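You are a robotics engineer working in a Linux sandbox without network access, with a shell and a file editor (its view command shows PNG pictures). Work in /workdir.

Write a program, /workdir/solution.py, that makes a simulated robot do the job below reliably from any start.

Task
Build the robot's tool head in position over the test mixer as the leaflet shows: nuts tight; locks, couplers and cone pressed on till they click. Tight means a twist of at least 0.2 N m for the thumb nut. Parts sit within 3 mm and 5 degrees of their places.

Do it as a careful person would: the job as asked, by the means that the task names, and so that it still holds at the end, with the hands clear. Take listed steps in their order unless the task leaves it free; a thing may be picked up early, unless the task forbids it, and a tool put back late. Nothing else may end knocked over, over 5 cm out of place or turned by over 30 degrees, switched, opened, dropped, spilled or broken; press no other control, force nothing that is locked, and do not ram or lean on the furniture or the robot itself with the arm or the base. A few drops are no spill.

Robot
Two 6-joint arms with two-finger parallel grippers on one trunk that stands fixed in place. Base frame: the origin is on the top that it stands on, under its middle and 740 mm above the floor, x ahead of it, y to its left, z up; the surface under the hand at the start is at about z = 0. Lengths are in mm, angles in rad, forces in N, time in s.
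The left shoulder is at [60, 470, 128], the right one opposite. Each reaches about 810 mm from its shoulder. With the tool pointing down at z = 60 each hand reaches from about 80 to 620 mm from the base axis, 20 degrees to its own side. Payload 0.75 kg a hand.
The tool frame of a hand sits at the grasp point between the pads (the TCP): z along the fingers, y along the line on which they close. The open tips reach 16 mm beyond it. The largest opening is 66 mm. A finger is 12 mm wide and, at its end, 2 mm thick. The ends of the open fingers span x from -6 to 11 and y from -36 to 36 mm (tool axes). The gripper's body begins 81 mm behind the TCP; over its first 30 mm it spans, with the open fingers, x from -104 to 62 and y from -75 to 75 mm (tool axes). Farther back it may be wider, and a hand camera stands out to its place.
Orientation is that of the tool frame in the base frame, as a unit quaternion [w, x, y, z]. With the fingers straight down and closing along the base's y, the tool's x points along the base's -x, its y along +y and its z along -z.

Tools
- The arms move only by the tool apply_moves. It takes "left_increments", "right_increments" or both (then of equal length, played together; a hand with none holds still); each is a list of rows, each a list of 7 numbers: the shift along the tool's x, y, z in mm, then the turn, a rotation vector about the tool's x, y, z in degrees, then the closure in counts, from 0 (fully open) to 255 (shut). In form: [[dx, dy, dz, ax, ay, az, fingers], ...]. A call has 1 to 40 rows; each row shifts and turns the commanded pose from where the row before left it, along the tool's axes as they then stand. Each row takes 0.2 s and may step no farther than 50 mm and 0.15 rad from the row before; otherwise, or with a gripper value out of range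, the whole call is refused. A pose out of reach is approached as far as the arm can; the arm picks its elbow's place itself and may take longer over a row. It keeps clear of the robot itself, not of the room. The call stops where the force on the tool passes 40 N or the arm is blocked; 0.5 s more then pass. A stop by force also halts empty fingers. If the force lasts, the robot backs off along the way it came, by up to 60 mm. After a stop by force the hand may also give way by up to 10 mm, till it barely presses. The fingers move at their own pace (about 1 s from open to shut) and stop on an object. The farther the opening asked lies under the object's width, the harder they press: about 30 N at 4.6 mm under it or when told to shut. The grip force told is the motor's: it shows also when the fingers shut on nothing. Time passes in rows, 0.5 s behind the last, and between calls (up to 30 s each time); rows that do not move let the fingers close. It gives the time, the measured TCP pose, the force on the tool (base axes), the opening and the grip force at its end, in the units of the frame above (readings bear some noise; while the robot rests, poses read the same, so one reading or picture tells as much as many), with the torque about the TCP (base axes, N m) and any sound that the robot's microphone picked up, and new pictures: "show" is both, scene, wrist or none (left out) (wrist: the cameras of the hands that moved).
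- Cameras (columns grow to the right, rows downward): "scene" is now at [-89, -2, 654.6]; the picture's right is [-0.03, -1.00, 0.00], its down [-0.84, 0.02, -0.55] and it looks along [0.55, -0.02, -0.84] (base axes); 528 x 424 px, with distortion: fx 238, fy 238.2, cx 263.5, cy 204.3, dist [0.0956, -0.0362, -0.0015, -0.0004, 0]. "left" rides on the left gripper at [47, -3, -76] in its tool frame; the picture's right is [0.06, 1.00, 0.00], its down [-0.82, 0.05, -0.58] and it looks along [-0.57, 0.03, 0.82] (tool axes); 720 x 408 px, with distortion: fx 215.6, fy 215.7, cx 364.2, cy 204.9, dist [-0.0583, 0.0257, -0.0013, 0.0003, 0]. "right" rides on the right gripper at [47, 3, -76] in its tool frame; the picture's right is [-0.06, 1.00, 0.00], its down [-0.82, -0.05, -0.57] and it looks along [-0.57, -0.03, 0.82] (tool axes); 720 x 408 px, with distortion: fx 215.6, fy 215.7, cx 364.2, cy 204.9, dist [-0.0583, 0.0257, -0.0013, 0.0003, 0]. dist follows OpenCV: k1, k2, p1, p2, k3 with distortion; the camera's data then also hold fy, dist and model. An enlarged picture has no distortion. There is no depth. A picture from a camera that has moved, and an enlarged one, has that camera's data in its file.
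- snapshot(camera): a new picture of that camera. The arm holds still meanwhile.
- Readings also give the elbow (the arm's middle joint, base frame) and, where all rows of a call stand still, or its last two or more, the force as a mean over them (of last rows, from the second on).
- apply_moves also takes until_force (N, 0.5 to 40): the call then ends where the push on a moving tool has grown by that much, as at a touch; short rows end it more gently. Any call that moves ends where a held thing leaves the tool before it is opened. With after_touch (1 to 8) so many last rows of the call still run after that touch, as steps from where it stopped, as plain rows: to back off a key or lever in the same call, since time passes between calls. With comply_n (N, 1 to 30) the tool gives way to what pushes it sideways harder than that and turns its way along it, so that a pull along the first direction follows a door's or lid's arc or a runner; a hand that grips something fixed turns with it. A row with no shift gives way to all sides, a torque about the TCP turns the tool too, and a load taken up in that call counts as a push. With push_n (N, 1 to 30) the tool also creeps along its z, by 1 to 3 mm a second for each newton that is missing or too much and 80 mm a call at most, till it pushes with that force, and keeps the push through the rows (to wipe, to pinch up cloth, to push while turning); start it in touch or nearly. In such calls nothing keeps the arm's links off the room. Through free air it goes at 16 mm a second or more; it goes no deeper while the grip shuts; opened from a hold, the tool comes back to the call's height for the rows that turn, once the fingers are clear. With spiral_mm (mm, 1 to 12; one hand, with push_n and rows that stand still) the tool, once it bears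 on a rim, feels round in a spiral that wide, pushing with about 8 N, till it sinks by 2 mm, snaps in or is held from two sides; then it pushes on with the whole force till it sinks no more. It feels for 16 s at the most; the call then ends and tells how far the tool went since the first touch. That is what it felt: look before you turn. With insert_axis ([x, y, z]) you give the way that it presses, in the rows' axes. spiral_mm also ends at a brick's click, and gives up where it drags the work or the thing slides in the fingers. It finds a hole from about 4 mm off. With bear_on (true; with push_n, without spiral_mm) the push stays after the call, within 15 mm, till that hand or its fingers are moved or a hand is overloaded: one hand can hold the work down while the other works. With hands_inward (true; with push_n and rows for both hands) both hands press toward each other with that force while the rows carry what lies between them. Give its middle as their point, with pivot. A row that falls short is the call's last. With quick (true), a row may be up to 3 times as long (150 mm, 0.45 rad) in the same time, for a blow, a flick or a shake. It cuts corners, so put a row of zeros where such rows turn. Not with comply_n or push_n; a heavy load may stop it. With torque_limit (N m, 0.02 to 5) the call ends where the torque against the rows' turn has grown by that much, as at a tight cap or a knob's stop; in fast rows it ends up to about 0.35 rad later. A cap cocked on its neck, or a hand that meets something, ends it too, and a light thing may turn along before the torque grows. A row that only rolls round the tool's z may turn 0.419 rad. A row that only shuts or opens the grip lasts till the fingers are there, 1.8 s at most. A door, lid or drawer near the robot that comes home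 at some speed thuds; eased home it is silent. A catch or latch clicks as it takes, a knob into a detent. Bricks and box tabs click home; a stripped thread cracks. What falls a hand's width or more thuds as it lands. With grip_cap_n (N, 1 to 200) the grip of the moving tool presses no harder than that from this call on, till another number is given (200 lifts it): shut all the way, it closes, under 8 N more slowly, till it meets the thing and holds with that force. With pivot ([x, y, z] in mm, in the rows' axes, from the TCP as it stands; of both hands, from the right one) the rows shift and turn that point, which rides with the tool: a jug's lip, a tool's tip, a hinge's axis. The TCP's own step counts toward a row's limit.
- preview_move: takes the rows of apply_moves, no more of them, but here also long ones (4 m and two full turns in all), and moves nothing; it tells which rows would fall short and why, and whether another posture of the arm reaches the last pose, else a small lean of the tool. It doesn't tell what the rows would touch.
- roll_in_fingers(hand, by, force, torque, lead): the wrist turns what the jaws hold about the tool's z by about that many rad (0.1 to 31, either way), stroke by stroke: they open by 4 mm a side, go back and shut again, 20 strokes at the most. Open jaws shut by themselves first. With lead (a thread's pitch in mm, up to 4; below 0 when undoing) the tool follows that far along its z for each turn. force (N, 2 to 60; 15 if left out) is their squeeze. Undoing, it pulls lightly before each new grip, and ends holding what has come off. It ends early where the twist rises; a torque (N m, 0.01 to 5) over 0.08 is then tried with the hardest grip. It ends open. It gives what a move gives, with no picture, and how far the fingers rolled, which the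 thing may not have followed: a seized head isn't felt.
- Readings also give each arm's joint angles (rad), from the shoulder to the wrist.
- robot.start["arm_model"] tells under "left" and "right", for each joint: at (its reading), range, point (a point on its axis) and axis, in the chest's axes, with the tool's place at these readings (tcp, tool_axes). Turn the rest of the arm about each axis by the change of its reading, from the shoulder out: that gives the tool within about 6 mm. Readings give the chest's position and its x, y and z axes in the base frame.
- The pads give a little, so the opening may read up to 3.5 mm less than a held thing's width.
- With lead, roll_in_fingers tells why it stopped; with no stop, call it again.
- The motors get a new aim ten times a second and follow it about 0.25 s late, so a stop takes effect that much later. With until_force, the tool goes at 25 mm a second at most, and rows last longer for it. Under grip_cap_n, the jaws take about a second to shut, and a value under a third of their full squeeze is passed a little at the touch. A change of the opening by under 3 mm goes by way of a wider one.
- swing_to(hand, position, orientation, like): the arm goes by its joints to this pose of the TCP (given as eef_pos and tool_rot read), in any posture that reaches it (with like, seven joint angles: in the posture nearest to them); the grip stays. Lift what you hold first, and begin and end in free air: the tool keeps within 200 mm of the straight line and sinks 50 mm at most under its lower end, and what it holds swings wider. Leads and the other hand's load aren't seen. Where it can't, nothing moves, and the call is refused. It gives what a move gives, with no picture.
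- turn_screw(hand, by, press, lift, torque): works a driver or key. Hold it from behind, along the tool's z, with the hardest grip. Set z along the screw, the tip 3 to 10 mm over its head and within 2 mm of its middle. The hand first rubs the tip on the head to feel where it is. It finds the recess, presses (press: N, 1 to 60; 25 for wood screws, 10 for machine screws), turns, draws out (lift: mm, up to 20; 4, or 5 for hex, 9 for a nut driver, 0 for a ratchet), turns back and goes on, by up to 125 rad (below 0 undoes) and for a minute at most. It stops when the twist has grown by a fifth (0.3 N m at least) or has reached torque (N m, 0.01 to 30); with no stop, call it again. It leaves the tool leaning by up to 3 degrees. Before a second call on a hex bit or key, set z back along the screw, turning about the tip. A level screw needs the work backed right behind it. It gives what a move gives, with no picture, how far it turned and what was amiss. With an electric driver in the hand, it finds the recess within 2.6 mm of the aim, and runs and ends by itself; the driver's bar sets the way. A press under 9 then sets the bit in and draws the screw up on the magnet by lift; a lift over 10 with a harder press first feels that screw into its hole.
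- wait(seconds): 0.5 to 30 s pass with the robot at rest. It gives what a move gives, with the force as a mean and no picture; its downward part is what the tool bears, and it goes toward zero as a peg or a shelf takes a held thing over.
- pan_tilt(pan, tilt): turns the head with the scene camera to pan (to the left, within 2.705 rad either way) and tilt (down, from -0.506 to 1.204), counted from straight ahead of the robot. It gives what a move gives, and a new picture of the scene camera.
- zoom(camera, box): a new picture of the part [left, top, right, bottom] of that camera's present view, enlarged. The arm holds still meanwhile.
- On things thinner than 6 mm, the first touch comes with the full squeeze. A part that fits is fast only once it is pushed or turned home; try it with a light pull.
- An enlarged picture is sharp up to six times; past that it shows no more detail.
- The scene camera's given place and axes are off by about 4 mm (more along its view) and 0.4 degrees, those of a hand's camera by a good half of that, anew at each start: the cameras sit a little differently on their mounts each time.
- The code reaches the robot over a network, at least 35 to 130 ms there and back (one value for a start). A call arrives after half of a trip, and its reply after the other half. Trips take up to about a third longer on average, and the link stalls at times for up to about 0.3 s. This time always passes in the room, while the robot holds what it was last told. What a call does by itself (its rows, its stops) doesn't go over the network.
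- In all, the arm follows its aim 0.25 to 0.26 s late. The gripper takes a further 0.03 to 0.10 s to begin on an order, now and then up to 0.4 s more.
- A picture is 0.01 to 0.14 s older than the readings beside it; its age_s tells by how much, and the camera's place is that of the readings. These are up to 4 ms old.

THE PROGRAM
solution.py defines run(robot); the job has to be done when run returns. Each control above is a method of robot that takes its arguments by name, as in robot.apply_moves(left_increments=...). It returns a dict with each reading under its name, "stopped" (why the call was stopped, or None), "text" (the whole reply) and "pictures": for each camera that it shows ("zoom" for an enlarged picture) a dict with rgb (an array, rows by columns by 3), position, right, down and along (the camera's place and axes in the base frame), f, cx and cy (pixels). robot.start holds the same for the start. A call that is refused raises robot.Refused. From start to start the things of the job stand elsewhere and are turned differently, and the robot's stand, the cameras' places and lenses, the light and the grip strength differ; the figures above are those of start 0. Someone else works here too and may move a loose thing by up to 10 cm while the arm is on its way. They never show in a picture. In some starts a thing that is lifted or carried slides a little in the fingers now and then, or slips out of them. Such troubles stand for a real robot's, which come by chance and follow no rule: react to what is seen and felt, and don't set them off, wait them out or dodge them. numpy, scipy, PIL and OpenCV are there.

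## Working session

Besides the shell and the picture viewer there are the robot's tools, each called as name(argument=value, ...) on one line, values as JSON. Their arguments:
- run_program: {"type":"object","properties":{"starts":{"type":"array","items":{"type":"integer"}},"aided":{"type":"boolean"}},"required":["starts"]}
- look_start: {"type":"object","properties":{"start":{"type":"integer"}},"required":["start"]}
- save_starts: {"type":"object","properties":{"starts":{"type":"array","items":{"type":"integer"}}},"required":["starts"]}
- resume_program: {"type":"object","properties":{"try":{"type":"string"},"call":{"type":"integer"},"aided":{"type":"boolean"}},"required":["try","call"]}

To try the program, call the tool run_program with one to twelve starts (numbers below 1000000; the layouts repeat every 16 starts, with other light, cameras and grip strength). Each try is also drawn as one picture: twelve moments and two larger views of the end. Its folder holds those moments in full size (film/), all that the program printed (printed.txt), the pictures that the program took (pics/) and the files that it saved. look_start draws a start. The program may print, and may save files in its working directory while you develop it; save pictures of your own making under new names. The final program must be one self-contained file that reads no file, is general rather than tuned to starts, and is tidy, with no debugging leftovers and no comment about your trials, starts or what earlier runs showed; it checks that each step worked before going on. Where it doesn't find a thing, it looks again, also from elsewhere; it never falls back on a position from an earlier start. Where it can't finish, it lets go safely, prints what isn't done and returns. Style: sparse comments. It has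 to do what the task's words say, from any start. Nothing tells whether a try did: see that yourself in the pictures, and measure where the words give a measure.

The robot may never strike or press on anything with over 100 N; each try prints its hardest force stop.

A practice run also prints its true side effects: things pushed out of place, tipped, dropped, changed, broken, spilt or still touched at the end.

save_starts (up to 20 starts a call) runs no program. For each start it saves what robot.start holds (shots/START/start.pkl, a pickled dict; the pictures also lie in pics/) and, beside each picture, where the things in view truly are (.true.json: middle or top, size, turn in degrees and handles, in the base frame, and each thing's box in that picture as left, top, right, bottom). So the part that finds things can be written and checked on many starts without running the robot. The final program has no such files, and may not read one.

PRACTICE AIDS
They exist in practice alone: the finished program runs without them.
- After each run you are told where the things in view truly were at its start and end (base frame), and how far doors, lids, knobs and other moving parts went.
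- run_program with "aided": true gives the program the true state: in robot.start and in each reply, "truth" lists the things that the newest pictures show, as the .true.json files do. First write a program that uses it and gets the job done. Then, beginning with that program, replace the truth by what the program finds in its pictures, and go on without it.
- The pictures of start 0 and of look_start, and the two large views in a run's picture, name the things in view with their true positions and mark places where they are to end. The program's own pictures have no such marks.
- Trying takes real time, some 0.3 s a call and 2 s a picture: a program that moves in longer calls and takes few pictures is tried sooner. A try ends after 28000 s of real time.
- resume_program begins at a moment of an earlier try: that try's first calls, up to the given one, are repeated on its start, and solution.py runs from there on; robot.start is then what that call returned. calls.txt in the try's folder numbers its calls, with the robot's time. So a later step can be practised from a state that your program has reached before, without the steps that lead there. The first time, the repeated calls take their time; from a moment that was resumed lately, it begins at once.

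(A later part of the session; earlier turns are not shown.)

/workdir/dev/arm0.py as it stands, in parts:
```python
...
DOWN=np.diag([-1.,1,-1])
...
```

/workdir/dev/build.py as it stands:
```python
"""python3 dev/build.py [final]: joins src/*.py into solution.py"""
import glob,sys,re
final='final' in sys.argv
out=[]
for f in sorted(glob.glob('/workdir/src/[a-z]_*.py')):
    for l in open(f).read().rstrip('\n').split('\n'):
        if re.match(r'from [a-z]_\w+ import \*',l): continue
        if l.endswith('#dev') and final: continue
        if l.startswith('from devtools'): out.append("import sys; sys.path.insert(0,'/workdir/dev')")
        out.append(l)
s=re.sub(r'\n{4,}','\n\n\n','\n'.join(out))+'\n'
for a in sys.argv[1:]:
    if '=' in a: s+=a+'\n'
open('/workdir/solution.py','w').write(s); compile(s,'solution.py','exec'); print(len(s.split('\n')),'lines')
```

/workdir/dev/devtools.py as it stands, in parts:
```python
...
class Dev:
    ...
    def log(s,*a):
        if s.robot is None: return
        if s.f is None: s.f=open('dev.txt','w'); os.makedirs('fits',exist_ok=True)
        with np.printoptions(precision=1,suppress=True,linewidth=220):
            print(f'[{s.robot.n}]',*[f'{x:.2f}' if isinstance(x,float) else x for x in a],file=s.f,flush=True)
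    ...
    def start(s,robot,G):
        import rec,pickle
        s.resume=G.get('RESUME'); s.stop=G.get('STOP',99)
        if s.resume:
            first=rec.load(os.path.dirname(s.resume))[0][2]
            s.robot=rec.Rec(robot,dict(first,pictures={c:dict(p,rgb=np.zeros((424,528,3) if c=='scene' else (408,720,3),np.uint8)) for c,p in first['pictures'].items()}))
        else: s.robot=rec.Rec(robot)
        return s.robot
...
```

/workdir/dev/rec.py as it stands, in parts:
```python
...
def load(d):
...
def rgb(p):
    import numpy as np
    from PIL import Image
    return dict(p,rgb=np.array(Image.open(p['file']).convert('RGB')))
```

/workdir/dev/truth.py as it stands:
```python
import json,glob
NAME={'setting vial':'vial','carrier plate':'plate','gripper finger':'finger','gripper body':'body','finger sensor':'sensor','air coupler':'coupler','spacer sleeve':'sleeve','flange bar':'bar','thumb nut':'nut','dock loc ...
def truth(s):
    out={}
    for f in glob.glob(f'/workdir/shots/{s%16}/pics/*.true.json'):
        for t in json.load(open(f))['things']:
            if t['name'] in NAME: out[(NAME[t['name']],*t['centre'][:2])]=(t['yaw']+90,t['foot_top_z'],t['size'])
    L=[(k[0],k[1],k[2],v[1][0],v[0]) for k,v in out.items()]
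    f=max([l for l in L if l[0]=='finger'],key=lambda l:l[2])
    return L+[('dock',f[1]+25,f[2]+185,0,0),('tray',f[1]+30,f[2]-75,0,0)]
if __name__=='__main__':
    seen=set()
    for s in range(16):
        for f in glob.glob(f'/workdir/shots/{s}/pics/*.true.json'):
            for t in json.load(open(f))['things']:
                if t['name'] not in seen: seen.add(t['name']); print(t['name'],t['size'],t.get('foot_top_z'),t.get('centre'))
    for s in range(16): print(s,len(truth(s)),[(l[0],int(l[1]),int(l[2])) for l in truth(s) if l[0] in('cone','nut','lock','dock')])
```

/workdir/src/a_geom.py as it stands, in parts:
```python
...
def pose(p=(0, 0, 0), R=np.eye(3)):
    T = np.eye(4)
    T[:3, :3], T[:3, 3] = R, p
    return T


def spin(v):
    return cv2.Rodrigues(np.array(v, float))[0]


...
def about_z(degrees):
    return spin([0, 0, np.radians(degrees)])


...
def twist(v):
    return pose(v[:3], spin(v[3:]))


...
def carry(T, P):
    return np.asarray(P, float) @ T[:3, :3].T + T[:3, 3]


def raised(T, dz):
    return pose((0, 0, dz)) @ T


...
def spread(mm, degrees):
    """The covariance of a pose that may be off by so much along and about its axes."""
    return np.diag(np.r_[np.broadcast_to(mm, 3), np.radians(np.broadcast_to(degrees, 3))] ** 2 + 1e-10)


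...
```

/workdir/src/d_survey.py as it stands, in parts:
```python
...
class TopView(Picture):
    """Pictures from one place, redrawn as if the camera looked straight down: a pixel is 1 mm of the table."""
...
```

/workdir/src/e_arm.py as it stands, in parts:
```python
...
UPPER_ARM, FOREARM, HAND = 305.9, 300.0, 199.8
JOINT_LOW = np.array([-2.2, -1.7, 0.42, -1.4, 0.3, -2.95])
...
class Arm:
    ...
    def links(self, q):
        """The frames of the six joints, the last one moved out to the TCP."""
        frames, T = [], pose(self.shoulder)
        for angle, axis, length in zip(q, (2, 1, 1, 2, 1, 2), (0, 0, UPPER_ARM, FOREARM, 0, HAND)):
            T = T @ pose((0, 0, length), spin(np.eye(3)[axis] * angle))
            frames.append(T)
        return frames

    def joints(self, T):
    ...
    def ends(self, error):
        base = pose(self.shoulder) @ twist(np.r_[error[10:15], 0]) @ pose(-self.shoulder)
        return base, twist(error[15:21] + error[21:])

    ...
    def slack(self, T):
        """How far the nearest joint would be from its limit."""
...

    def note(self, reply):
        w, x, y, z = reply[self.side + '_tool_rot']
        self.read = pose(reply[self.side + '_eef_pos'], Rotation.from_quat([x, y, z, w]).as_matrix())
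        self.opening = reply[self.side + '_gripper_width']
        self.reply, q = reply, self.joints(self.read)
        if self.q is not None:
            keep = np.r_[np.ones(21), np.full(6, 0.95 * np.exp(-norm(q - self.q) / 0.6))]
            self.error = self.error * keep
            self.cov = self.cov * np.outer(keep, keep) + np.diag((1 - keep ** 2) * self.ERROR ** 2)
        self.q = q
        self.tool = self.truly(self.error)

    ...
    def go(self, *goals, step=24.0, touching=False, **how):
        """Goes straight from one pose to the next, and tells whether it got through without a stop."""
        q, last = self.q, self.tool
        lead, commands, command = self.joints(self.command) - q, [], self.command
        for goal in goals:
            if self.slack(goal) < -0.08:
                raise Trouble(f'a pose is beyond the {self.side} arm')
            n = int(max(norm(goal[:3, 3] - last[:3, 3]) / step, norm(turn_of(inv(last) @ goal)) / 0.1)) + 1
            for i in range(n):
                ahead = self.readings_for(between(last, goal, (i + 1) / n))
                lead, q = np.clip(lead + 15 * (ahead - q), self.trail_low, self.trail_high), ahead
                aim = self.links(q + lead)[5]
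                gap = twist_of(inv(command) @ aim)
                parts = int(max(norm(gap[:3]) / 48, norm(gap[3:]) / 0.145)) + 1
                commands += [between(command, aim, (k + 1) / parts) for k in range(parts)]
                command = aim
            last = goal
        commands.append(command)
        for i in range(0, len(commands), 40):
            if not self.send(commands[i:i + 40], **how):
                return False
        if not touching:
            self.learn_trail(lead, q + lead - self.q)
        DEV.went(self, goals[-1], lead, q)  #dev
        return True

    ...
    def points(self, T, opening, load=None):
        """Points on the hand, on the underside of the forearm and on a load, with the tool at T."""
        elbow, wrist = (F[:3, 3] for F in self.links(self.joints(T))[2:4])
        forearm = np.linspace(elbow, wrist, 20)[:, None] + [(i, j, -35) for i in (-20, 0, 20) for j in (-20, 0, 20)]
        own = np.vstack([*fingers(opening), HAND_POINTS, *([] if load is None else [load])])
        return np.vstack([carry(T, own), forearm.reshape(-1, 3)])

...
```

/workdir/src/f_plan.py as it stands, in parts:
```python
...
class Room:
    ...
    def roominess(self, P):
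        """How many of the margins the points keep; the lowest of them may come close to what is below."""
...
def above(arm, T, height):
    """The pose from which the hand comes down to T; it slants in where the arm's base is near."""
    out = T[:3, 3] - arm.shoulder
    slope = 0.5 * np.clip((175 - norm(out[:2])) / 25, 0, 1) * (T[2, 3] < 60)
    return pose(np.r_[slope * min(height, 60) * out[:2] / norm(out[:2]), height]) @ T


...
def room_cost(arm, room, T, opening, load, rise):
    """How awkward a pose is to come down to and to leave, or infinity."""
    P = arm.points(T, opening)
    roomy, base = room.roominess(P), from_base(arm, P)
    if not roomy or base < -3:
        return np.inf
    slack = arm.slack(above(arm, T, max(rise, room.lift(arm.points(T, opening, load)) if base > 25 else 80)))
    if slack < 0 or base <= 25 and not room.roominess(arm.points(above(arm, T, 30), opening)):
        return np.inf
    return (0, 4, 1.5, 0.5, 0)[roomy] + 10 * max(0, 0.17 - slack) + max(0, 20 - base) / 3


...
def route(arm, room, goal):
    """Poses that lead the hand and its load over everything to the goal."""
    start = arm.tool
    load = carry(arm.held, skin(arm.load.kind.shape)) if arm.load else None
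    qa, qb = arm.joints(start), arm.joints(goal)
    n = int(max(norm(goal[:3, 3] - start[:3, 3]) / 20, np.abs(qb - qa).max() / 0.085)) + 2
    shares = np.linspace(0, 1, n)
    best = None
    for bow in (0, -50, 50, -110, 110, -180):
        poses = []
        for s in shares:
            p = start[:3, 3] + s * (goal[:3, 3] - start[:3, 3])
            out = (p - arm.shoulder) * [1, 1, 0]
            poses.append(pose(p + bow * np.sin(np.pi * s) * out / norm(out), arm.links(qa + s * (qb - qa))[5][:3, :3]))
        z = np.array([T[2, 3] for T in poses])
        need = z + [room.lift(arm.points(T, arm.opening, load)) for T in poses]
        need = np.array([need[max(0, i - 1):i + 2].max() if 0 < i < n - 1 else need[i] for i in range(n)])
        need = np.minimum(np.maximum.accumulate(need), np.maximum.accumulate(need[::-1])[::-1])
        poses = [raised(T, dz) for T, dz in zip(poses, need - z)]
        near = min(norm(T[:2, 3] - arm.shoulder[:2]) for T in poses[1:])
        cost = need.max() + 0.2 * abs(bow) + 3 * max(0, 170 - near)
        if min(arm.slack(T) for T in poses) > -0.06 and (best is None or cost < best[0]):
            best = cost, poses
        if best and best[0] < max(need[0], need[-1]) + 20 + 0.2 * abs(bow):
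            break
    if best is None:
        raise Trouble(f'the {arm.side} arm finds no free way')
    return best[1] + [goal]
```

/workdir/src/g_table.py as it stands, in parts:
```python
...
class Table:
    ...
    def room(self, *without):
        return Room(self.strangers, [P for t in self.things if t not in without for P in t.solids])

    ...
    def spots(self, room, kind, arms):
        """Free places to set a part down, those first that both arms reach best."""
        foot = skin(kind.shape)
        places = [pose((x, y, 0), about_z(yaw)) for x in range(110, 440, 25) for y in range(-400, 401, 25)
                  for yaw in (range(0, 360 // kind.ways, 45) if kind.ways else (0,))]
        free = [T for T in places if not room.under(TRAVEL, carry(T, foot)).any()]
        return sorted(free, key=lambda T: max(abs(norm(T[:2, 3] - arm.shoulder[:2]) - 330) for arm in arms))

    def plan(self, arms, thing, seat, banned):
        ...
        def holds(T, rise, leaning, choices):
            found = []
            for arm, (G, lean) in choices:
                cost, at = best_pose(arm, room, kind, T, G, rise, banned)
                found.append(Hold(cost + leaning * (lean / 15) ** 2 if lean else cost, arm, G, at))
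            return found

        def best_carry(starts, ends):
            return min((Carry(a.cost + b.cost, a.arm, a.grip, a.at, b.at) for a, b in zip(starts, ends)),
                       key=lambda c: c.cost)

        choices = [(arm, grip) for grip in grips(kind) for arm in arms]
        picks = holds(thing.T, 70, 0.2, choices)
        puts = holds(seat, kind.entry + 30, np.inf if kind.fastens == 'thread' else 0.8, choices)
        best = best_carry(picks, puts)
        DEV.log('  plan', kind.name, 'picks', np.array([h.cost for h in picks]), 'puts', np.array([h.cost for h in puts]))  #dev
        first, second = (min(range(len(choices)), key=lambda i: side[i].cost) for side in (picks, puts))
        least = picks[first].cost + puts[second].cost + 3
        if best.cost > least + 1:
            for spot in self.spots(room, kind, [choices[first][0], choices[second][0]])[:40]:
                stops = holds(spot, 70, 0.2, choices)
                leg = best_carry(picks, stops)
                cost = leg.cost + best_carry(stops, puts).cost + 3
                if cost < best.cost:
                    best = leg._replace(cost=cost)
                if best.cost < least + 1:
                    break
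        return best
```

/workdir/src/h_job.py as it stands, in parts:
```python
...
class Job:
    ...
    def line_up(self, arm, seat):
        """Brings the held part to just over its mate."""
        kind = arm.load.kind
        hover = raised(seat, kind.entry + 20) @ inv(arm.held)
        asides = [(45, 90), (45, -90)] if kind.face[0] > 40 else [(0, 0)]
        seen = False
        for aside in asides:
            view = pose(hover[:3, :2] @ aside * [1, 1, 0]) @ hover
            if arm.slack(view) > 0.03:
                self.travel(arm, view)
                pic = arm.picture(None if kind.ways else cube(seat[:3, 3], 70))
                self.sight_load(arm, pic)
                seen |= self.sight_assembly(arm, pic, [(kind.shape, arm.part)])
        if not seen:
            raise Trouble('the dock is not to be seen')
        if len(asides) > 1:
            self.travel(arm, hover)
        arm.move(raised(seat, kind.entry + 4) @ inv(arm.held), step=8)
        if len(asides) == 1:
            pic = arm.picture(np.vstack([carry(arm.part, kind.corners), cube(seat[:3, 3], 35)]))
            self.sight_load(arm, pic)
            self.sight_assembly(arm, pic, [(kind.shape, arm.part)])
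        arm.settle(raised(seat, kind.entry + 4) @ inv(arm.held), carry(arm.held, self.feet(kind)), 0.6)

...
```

```bash
cd /workdir; python3 - <<'E'
p='src/e_arm.py'; s=open(p).read()
s=s.replace('''    def note(self, reply):''','''    def overreach(self, T):
        """By how many degrees the tool has to lean outward for its point to be within reach."""
        base, tip = self.ends(self.error)
        wrist = carry(inv(base) @ T @ inv(tip), (0, 0, -HAND)) - self.shoulder
        span = (UPPER_ARM + FOREARM) * np.cos((JOINT_LOW[2] + self.error[2] + 0.07) / 2)
        return max(0.0, norm(wrist) - span) / 2.7

    def within_reach(self, T):
        out = T[:2, 3] - self.shoulder[:2]
        lean = np.radians(min(25, self.overreach(T)))
        return pose(T[:3, 3], spin(np.array([out[1], -out[0], 0]) / norm(out) * lean) @ T[:3, :3])

    def note(self, reply):''')
s=s.replace('''        for goal in goals:
            if self.slack''','''        for goal in map(self.within_reach, goals):
            if self.slack''')
open(p,'w').write(s)
p='src/f_plan.py'; s=open(p).read()
s=s.replace('''    slack = arm.slack(above(arm, T, max(rise, room.lift(arm.points(T, opening, load)) if base > 25 else 80)))
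    if slack < 0 or base <= 25 and not room.roominess(arm.points(above(arm, T, 30), opening)):
        return np.inf
    return (0, 4, 1.5, 0.5, 0)[roomy] + 10 * max(0, 0.17 - slack) + max(0, 20 - base) / 3
''','''    top = above(arm, T, max(rise + 20, room.lift(arm.points(T, opening, load)) if base > 25 else 80))
    low, high = arm.overreach(above(arm, T, rise)), arm.overreach(top)
    if low > 3 or high > 15 or arm.slack(arm.within_reach(top)) < 0:
        return np.inf
    if base <= 25 and not room.roominess(arm.points(above(arm, T, 30), opening)):
        return np.inf
    return (0, 4, 1.5, 0.5, 0)[roomy] + 2 * low + high / 3 + max(0, 20 - base) / 3
''')
s=s.replace('''        z = np.array([T[2, 3] for T in poses])
        need = z + [room.lift(arm.points(T, arm.opening, load)) for T in poses]
''','''        z = np.array([T[2, 3] for T in poses])
        need = z + [lift_for(T) for T in poses]
''')
s=s.replace('''    best = None
    for bow''','''
    def lift_for(T):
        lift = room.lift(arm.points(T, arm.opening, load))
        if arm.overreach(raised(T, lift)):
            lift += room.lift(arm.points(arm.within_reach(raised(T, lift)), arm.opening, load))
        return lift

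    best = None
    for bow''')
s=s.replace("if min(arm.slack(T) for T in poses) > -0.06 and","if min(arm.slack(arm.within_reach(T)) for T in poses) > -0.06 and")
s=s.replace("cost = need.max() + 0.2 * abs(bow) + 3 * max(0, 170 - near)","cost = need.max() + 0.2 * abs(bow) + 3 * max(0, 170 - near) + 3 * max(map(arm.overreach, poses))")
open(p,'w').write(s)
p='src/g_table.py'; s=open(p).read()
s=s.replace("holds(thing.T, 70,","holds(thing.T, 40,").replace("holds(spot, 70,","holds(spot, 40,").replace("kind.entry + 30, np.inf","kind.entry + 4, np.inf")
s=s.replace("key=lambda T: max(abs(norm(T[:2, 3] - arm.shoulder[:2]) - 330) for arm in arms))","key=lambda T: max(abs(norm(T[:2, 3] - arm.shoulder[:2]) - 330) for arm in arms)\n                      + max(0, 165 - norm(T[:2, 3])))")
open(p,'w').write(s)
p='src/h_job.py'; s=open(p).read()
s=s.replace("if arm.slack(view) > 0.03:","if arm.overreach(view) < 15:")
open(p,'w').write(s)
E
(timeout 550 python3 dev/u2.py 0 2 3 4 6 7 > dev/o1.txt 2>&1 &  timeout 550 python3 dev/u2.py 8 9 10 11 12 14 15 >dev/o2.txt 2>&1; wait); cat dev/o1.txt dev/o2.txt | sed 's/finger:r0\/0.. //g; s/sensor:r0\/0.. //g; s/coupler:r1\?0\/0.. //g'; python3 dev/build.py STOP=5
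```

```text
0 [290. -50.] 44 vial:l10/0.6 plate:l0/3.5@[160.   0.] plate:r0/0.2 lock:r0/0.7 lock:r10/1.1 body:l20/2.4 sleeve:l10/1.0 sleeve:l15/7.4@[135.  25.] sleeve:r0/0.7 bar:l20/2.2 nut:r0/1.0 nut:r0/4.2
2 [ 290. -100.] 23 vial:r20/2.0 plate:l0/3.7@[160.   0.] plate:r0/0.3 lock:r0/0.6 lock:r0/0.7 body:r20/3.4 sleeve:l20/2.6 sleeve:l0/3.7@[160.   0.] sleeve:r0/0.7 bar:l10/4.1@[160.   0.] bar:r0/0.2 nut:r0/0.5 nut:r0/0.6
3 [ 290. -100.] 29 vial:r10/0.5 plate:l0/5.1@[110. -75.] plate:r0/0.2 lock:r0/0.6 lock:r0/0.7 body:r10/1.9 sleeve:l20/2.7 sleeve:l0/3.7@[160.   0.] sleeve:r0/0.7 bar:r40/9.2@[ 110. -150.] bar:r0/0.4 nut:r15/4.0@[ 135. -150.] nut:r0/0.5 nut:r30/7.2@[ 135. -150.] nut:r0/0.5
4 [240. -50.] 48 vial:l10/0.6 plate:l0/3.2 lock:r0/0.7 lock:r0/1.0 body:l20/2.5 sleeve:l0/0.8 sleeve:l0/4.5@[135.  25.] sleeve:r0/0.9 bar:l20/2.1 nut:r0/0.5 nut:r30/6.3@[ 385. -400.] nut:r0/0.5
6 [ 290. -100.] 26 vial:r10/0.5 plate:l0/3.4@[160.   0.] plate:r0/0.2 lock:r0/0.6 lock:r0/0.8 body:l0/3.4@[160.   0.] body:r0/0.2 sleeve:l20/2.6 sleeve:l0/3.7@[160.   0.] sleeve:r0/0.7 bar:l0/3.6@[160.   0.] bar:r0/0.2 nut:r0/0.5 nut:r0/2.6
7 [ 290. -100.] 22 vial:r10/0.8 plate:l0/6.6@[ 110. -100.] plate:r0/0.3 lock:r0/0.6 lock:r0/0.7 body:r0/0.3 sleeve:l20/2.6 sleeve:l0/3.7@[160.   0.] sleeve:r0/0.7 bar:r15/3.9 nut:r0/0.5 nut:r0/3.2
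8 [ 290. -100.] 24 vial:r10/0.6 plate:l0/4.7@[110. -75.] plate:r0/0.2 lock:r0/0.6 lock:r10/2.8 body:r10/1.7 sleeve:l20/2.7 sleeve:l0/3.7@[160.   0.] sleeve:r0/0.7 NO HAND GETS AT THE FLANGE BAR nut:r0/0.9 nut:r30/6.8@[ 135. -150.] nut:r0/0.5
9 [290. -50.] 24 vial:r10/0.5 plate:l0/3.4@[160.   0.] plate:r0/0.2 lock:r10/1.1 lock:r0/1.3 body:l20/3.4 sleeve:l10/1.0 sleeve:l0/3.7@[160.   0.] sleeve:r0/0.7 bar:l20/2.3 nut:r0/0.9 nut:r0/4.2
10 [ 290. -100.] 25 vial:r0/0.4 plate:l0/7.4@[160.   0.] plate:r0/0.2 lock:r0/0.6 lock:r20/6.6 body:l0/3.3@[160.   0.] body:r0/0.2 sleeve:l20/2.5 sleeve:l0/3.7@[160.   0.] sleeve:r0/0.7 bar:l30/4.5 nut:r0/0.8 nut:r30/6.0@[ 135. -150.] nut:r0/0.5
11 [ 290. -100.] 25 vial:r0/0.0 plate:l0/3.9@[160.   0.] plate:r0/0.2 lock:r0/0.7 lock:r0/1.1 body:l0/3.4@[160.   0.] body:r0/0.2 sleeve:l20/2.4 sleeve:l0/3.7@[160.   0.] sleeve:r0/0.7 bar:l10/3.6@[160.   0.] bar:r0/0.2 nut:r0/0.9 nut:r30/5.5@[ 135. -150.] nut:r0/0.5
12 [ 290. -100.] 28 vial:r0/0.1 plate:l0/3.8@[160.   0.] plate:r0/0.2 lock:r0/0.6 lock:r0/0.7 body:l0/3.3@[160.   0.] body:r0/0.2 sleeve:l20/2.6 sleeve:l0/3.7@[160.   0.] sleeve:r0/0.7 bar:l10/3.7@[160.   0.] bar:r0/0.2 nut:r0/0.5 nut:r30/6.4@[ 135. -150.] nut:r0/0.5
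14 [290.   0.] 26 vial:l0/0.0 plate:l0/0.4 finger:r15/2.2 lock:r0/0.7 lock:r20/2.4 body:l10/0.7 sensor:r10/1.3 sleeve:l0/0.6 sleeve:l20/3.7 bar:l10/0.9 nut:r0/1.3 nut:r0/4.3@[160.   0.] nut:l0/0.5
15 [290.   0.] 26 vial:l0/0.0 plate:l0/0.7 finger:r15/2.2 lock:r10/1.0 lock:r20/2.9 body:l10/0.6 sensor:r10/1.3 sleeve:l0/0.6 sleeve:l15/6.6 bar:l10/1.6 nut:r0/1.0 nut:r15/4.1@[160.   0.] nut:l0/0.5
1458 lines
```

run_program(starts=[0,1])

```text
start 0: the program crashed; ended at 25 s after 11 calls; force stops 0; side effects: none; picture: runs/015_start0/film.png
truly, at the start (base frame, mm): setting vial middle [157.0, 101.0, 31.0], turned -98.0 degrees; carrier plate middle [370.0, 206.0, 43.0], turned -95.0 degrees; gripper finger middle [265.0, -235.0, 35.0], turned -90.0 degrees; gripper finger middle [265.0, -290.0, 35.0], turned -90.0 degrees; gripper body middle [264.0, 251.0, 17.0], turned -95.0 degrees; finger sensor middle [325.0, -235.0, 23.0], turned -90.0 degrees; spacer sleeve middle [162.0, 383.0, 10.0], turned -127.0 degrees; finger sensor middle [325.0, -290.0, 23.0], turned -90.0 degrees; spacer sleeve middle [387.0, 334.0, 10.0], turned -66.0 degrees; flange bar middle [459.0, 194.0, 10.0], turned -88.0 degrees; air coupler middle [265.0, -355.0, 26.0], turned -90.0 degrees; thumb nut middle [231.0, -458.0, 7.0], turned -99.0 degrees; dock lock middle [417.0, -146.0, 9.0], turned -73.0 degrees; air coupler middle [325.0, -355.0, 26.0], turned -90.0 degrees; thumb nut middle [323.0, -507.0, 7.0], turned -100.0 degrees; dock lock middle [415.0, -317.0, 9.0], turned -114.0 degrees
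truly, at the end (base frame, mm): setting vial middle [157.0, 101.0, 31.0], turned -98.0 degrees; carrier plate middle [370.0, 206.0, 43.0], turned -95.0 degrees; gripper finger middle [265.0, -235.0, 35.0], turned -90.0 degrees; gripper finger middle [265.0, -290.0, 35.0], turned -90.0 degrees; gripper body middle [264.0, 251.0, 17.0], turned -95.0 degrees; finger sensor middle [325.0, -235.0, 23.0], turned -90.0 degrees; spacer sleeve middle [162.0, 383.0, 10.0], turned -127.0 degrees; finger sensor middle [325.0, -290.0, 23.0], turned -90.0 degrees; spacer sleeve middle [387.0, 334.0, 10.0], turned -66.0 degrees; flange bar middle [459.0, 194.0, 10.0], turned -88.0 degrees; air coupler middle [265.0, -355.0, 26.0], turned -90.0 degrees; thumb nut middle [231.0, -458.0, 7.0], turned -99.0 degrees; dock lock middle [417.0, -146.0, 9.0], turned -73.0 degrees; air coupler middle [325.0, -355.0, 26.0], turned -90.0 degrees; thumb nut middle [323.0, -507.0, 7.0], turned -100.0 degrees; dock lock middle [415.0, -317.0, 9.0], turned -114.0 degrees
Traceback (most recent call last):
  File "solution.py", line 1456, in run
    Job(robot).build()
    ~~~~~~~~~~~~~~~~^^
  File "solution.py", line 1431, in build
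    self.prepare()  #dev
    ~~~~~~~~~~~~^^
  File "solution.py", line 1450, in prepare
    self.calibrate(arm)
    ~~~~~~~~~~~~~~^^^^^
  File "solution.py", line 1234, in calibrate
    self.travel(arm, goal)
    ~~~~~~~~~~~^^^^^^^^^^^
  File "solution.py", line 1205, in travel
    arm.move(*route(arm, self.table.room(), goal), step=30)
    ~~~~~~~~^^^^^^^^^^^^^^^^^^^^^^^^^^^^^^^^^^^^^^^^^^^^^^^
  File "solution.py", line 808, in move
    if not self.go(*goals, **how):
           ~~~~~~~^^^^^^^^^^^^^^^
  File "solution.py", line 796, in go
    DEV.went(self, goals[-1], lead, q)  #dev
    ~~~~~~~~^^^^^^^^^^^^^^^^^^^^^^^^^^
  File "/workdir/dev/devtools.py", line 15, in went
    from a_geom import turn_of,inv,carry
ModuleNotFoundError: No module named 'a_geom'

start 1: the program crashed; ended at 25 s after 11 calls; force stops 0; side effects: none; picture: runs/015_start1/film.png
truly, at the start (base frame, mm): setting vial middle [181.0, 67.0, 31.0], turned -97.0 degrees; carrier plate middle [355.0, 135.0, 43.0], turned -92.0 degrees; gripper finger middle [265.0, -285.0, 35.0], turned -90.0 degrees; gripper finger middle [265.0, -340.0, 35.0], turned -90.0 degrees; gripper body middle [159.0, 186.0, 17.0], turned -82.0 degrees; finger sensor middle [325.0, -285.0, 23.0], turned -90.0 degrees; spacer sleeve middle [243.0, 325.0, 10.0], turned -66.0 degrees; finger sensor middle [325.0, -340.0, 23.0], turned -90.0 degrees; spacer sleeve middle [428.0, 238.0, 10.0], turned -54.0 degrees; flange bar middle [455.0, 41.0, 10.0], turned -92.0 degrees; air coupler middle [265.0, -405.0, 26.0], turned -90.0 degrees; thumb nut middle [177.0, -397.0, 7.0], turned -119.0 degrees; dock lock middle [410.0, -296.0, 9.0], turned -89.0 degrees; air coupler middle [325.0, -405.0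, 26.0], turned -90.0 degrees; thumb nut middle [218.0, -533.0, 7.0], turned -87.0 degrees; dock lock middle [425.0, -217.0, 9.0], turned -100.0 degrees
truly, at the end (base frame, mm): setting vial middle [181.0, 67.0, 31.0], turned -97.0 degrees; carrier plate middle [355.0, 135.0, 43.0], turned -92.0 degrees; gripper finger middle [265.0, -285.0, 35.0], turned -90.0 degrees; gripper finger middle [265.0, -340.0, 35.0], turned -90.0 degrees; gripper body middle [159.0, 186.0, 17.0], turned -82.0 degrees; finger sensor middle [325.0, -285.0, 23.0], turned -90.0 degrees; spacer sleeve middle [243.0, 325.0, 10.0], turned -66.0 degrees; finger sensor middle [325.0, -340.0, 23.0], turned -90.0 degrees; spacer sleeve middle [428.0, 238.0, 10.0], turned -54.0 degrees; flange bar middle [455.0, 41.0, 10.0], turned -92.0 degrees; air coupler middle [265.0, -405.0, 26.0], turned -90.0 degrees; thumb nut middle [177.0, -397.0, 7.0], turned -119.0 degrees; dock lock middle [410.0, -296.0, 9.0], turned -89.0 degrees; air coupler middle [325.0, -405.0, 26.0], turned -90.0 degrees; thumb nut middle [218.0, -533.0, 7.0], turned -87.0 degrees; dock lock middle [425.0, -217.0, 9.0], turned -100.0 degrees
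Traceback (most recent call last):
  File "solution.py", line 1456, in run
    Job(robot).build()
    ~~~~~~~~~~~~~~~~^^
  File "solution.py", line 1431, in build
    self.prepare()  #dev
    ~~~~~~~~~~~~^^
  File "solution.py", line 1450, in prepare
    self.calibrate(arm)
    ~~~~~~~~~~~~~~^^^^^
  File "solution.py", line 1234, in calibrate
    self.travel(arm, goal)
    ~~~~~~~~~~~^^^^^^^^^^^
  File "solution.py", line 1205, in travel
    arm.move(*route(arm, self.table.room(), goal), step=30)
    ~~~~~~~~^^^^^^^^^^^^^^^^^^^^^^^^^^^^^^^^^^^^^^^^^^^^^^^
  File "solution.py", line 808, in move
    if not self.go(*goals, **how):
           ~~~~~~~^^^^^^^^^^^^^^^
  File "solution.py", line 796, in go
    DEV.went(self, goals[-1], lead, q)  #dev
    ~~~~~~~~^^^^^^^^^^^^^^^^^^^^^^^^^^
  File "/workdir/dev/devtools.py", line 15, in went
    from a_geom import turn_of,inv,carry
ModuleNotFoundError: No module named 'a_geom'
```

```bash
cd /workdir; python3 - <<'E'
p='dev/devtools.py'; s=open(p).read()
s=s.replace("        from a_geom import turn_of,inv,carry\n","        if s.robot is None: return\n        turn_of,inv,carry=(s.G[k] for k in ('turn_of','inv','carry'))\n").replace("import rec,pickle\n","import rec,pickle\n        s.G=G\n")
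open(p,'w').write(s)
E
cat > dev/mock.py <<'E'
"""python3 dev/mock.py LAYOUT: runs solution.py against an ideal robot without vision, to catch plain errors."""
import sys,os,time,numpy as np,cv2; sys.path[:0]=['/workdir/dev']
import rec
from truth import truth
from scipy.spatial.transform import Rotation
G={}; exec(compile(open('/workdir/solution.py').read(),'solution.py','exec'),G); globals().update({k:v for k,v in G.items() if k[0]!='_'})
G['RESUME']=None; G['STOP']=99
KN=dict(dock=DOCK,tray=TRAY,vial=VIAL,plate=PLATE,finger=FINGER,lock=LOCK,body=BODY,sensor=SENSOR,coupler=COUPLER,sleeve=SLEEVE,bar=BAR,nut=NUT,cone=CONE)
S=int(sys.argv[1]); L=[(KN[n],pose((x,y,TRAY_TOP-KN[n].sunk if KN[n].sunk else 0),about_z(yaw))) for n,x,y,z,yaw in truth(S)]+[(CONE,pose((150,-250,0)))]
def find(self,kind,known,within,foot=0):
    return next((T for k,T in L if k is kind and not any(norm(t.T[:3,3]-T[:3,3])<5 for t in known)),None)
TopView.find=find; TopView.strangers=lambda s,k:np.zeros(s.mask.shape,np.float32)
def fit(s,pic,things,others,frame,prior,**k):
    s.pic,s.frame,s.stiffness=pic,frame,inv(prior); s.x=np.zeros(6); s.score=.9; s.count=200; s.cov=inv(inv(prior)+inv(spread(.3,.2))); s.move=np.eye(4)
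Fit.__init__=fit
class Robot:
    class Refused(Exception): pass
    def __init__(s):
        s.start=rec.load('/workdir/runs/011_start0')[0][2]; s.start['pictures']={c:rec.rgb(p) for c,p in s.start['pictures'].items()}
        s.T={h:pose((320,y,263),DOWN) for h,y in(('left',140),('right',-150))}; s.w=dict(left=66.,right=66.); s.t=0; s.n=0; s.pics=0; s.job=None
    def r(s,text=''):
        s.n+=1; d=dict(stopped=None,text=text,clock=s.t,pictures={})
        for h,T in s.T.items():
            a=next(a for a in s.job.arms if a.side==h); T=a.links(a.joints(T)+[0,.02,.008,0,0,0])[5]
            x,y,z,w=Rotation.from_matrix(T[:3,:3]).as_quat()
            d.update({h+'_eef_pos':T[:3,3],h+'_tool_rot':[w,x,y,z],h+'_gripper_width':s.w[h],h+'_wrist_force':[0,0,0],h+'_wrist_torque':[0,0,0],h+'_finger_force':0})
        return d
    def swing_to(s,hand,position,orientation):
        w,x,y,z=orientation; s.T[hand]=pose(position,Rotation.from_quat([x,y,z,w]).as_matrix()); s.t+=2; return s.r()
    def pan_tilt(s,**k): return s.r()
    def wait(s,seconds): s.t+=seconds; return s.r()
    def zoom(s,camera,box):
        s.pics+=1; p=dict(s.start['pictures'][camera]); return dict(pictures=dict(zoom=p))
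    def roll_in_fingers(s,hand,**k): s.t+=30; s.w[hand]=34; return s.r('the twist rose to 0.3 N m, tight')
    def apply_moves(s,**k):
        h='left' if 'left_increments' in k else 'right'; rows=k[h+'_increments']; assert 1<=len(rows)<=40
        for r in rows:
            assert norm(r[:3])<=50 and np.radians(norm(r[3:6]))<=(0.419 if abs(r[3])+abs(r[4])<1e-9 else 0.15),r
            s.T[h]=s.T[h]@twist(np.r_[r[:3],np.radians(r[3:6])]); s.t+=.2
        s.t+=.6; w=66*(1-r[6]/255)
        if w<1:
            a=next(a for a in s.job.arms if a.side==h)
            w=a.load.kind.width-1 if a.load else min(s.job.table.loose+s.job.table.built,key=lambda t:norm(carry(t.T,(0,0,t.kind.tips))-s.T[h][:3,3])).kind.width-1
        s.w[h]=w
        return s.r('a click' if k.get('push_n') or np.random.rand()<.5 else '')
os.makedirs('/tmp/mock',exist_ok=True); os.chdir('/tmp/mock')
R=Robot(); init=Job.__init__
def ji(s,robot): init(s,robot); R.job=s
Job.__init__=ji
t0=time.time(); G['run'](R); print('done',len(R.job.table.built),'built; sim',round(R.t),'s',R.n,'calls',R.pics,'pics; cpu',round(time.time()-t0))
E
python3 dev/build.py STOP=5; timeout 550 python3 dev/mock.py 0 2>&1 | tail -20
```

```text
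1458 lines
done 17 built; sim 823 s 404 calls 109 pics; cpu 72
```

run_program(starts=[0])

```text
start 0: the program ran to its end; ended at 481 s after 259 calls; force stops 0; side effects: th finger0 on the floor; picture: runs/016_start0/film.png
truly, at the start (base frame, mm): setting vial middle [157.0, 101.0, 31.0], turned -98.0 degrees; carrier plate middle [370.0, 206.0, 43.0], turned -95.0 degrees; gripper finger middle [265.0, -235.0, 35.0], turned -90.0 degrees; gripper finger middle [265.0, -290.0, 35.0], turned -90.0 degrees; gripper body middle [264.0, 251.0, 17.0], turned -95.0 degrees; finger sensor middle [325.0, -235.0, 23.0], turned -90.0 degrees; spacer sleeve middle [162.0, 383.0, 10.0], turned -127.0 degrees; finger sensor middle [325.0, -290.0, 23.0], turned -90.0 degrees; spacer sleeve middle [387.0, 334.0, 10.0], turned -66.0 degrees; flange bar middle [459.0, 194.0, 10.0], turned -88.0 degrees; air coupler middle [265.0, -355.0, 26.0], turned -90.0 degrees; thumb nut middle [231.0, -458.0, 7.0], turned -99.0 degrees; dock lock middle [417.0, -146.0, 9.0], turned -73.0 degrees; air coupler middle [325.0, -355.0, 26.0], turned -90.0 degrees; thumb nut middle [323.0, -507.0, 7.0], turned -100.0 degrees; dock lock middle [415.0, -317.0, 9.0], turned -114.0 degrees
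truly, at the end (base frame, mm): setting vial middle [289.0, -49.0, 47.0], turned -85.0 degrees; carrier plate middle [290.0, -50.0, 137.0], turned -90.0 degrees; gripper finger middle [-476.0, -39.0, -734.0], turned 100.0 degrees; gripper finger middle [290.0, -27.0, 87.0], turned -90.0 degrees; gripper body middle [290.0, -49.0, 121.0], turned -90.0 degrees; finger sensor middle [325.0, -235.0, 23.0], turned -90.0 degrees; spacer sleeve middle [162.0, 383.0, 10.0], turned -127.0 degrees; finger sensor middle [325.0, -290.0, 23.0], turned -90.0 degrees; spacer sleeve middle [387.0, 334.0, 10.0], turned -66.0 degrees; flange bar middle [459.0, 194.0, 10.0], turned -88.0 degrees; air coupler middle [265.0, -355.0, 26.0], turned -90.0 degrees; thumb nut middle [231.0, -458.0, 7.0], turned -99.0 degrees; dock lock middle [290.0, 32.0, 113.0], turned -14.0 degrees; air coupler middle [325.0, -355.0, 26.0], turned -90.0 degrees; thumb nut middle [323.0, -507.0, 7.0], turned -100.0 degrees; dock lock middle [290.0, -132.0, 113.0], turned 128.0 degrees
```

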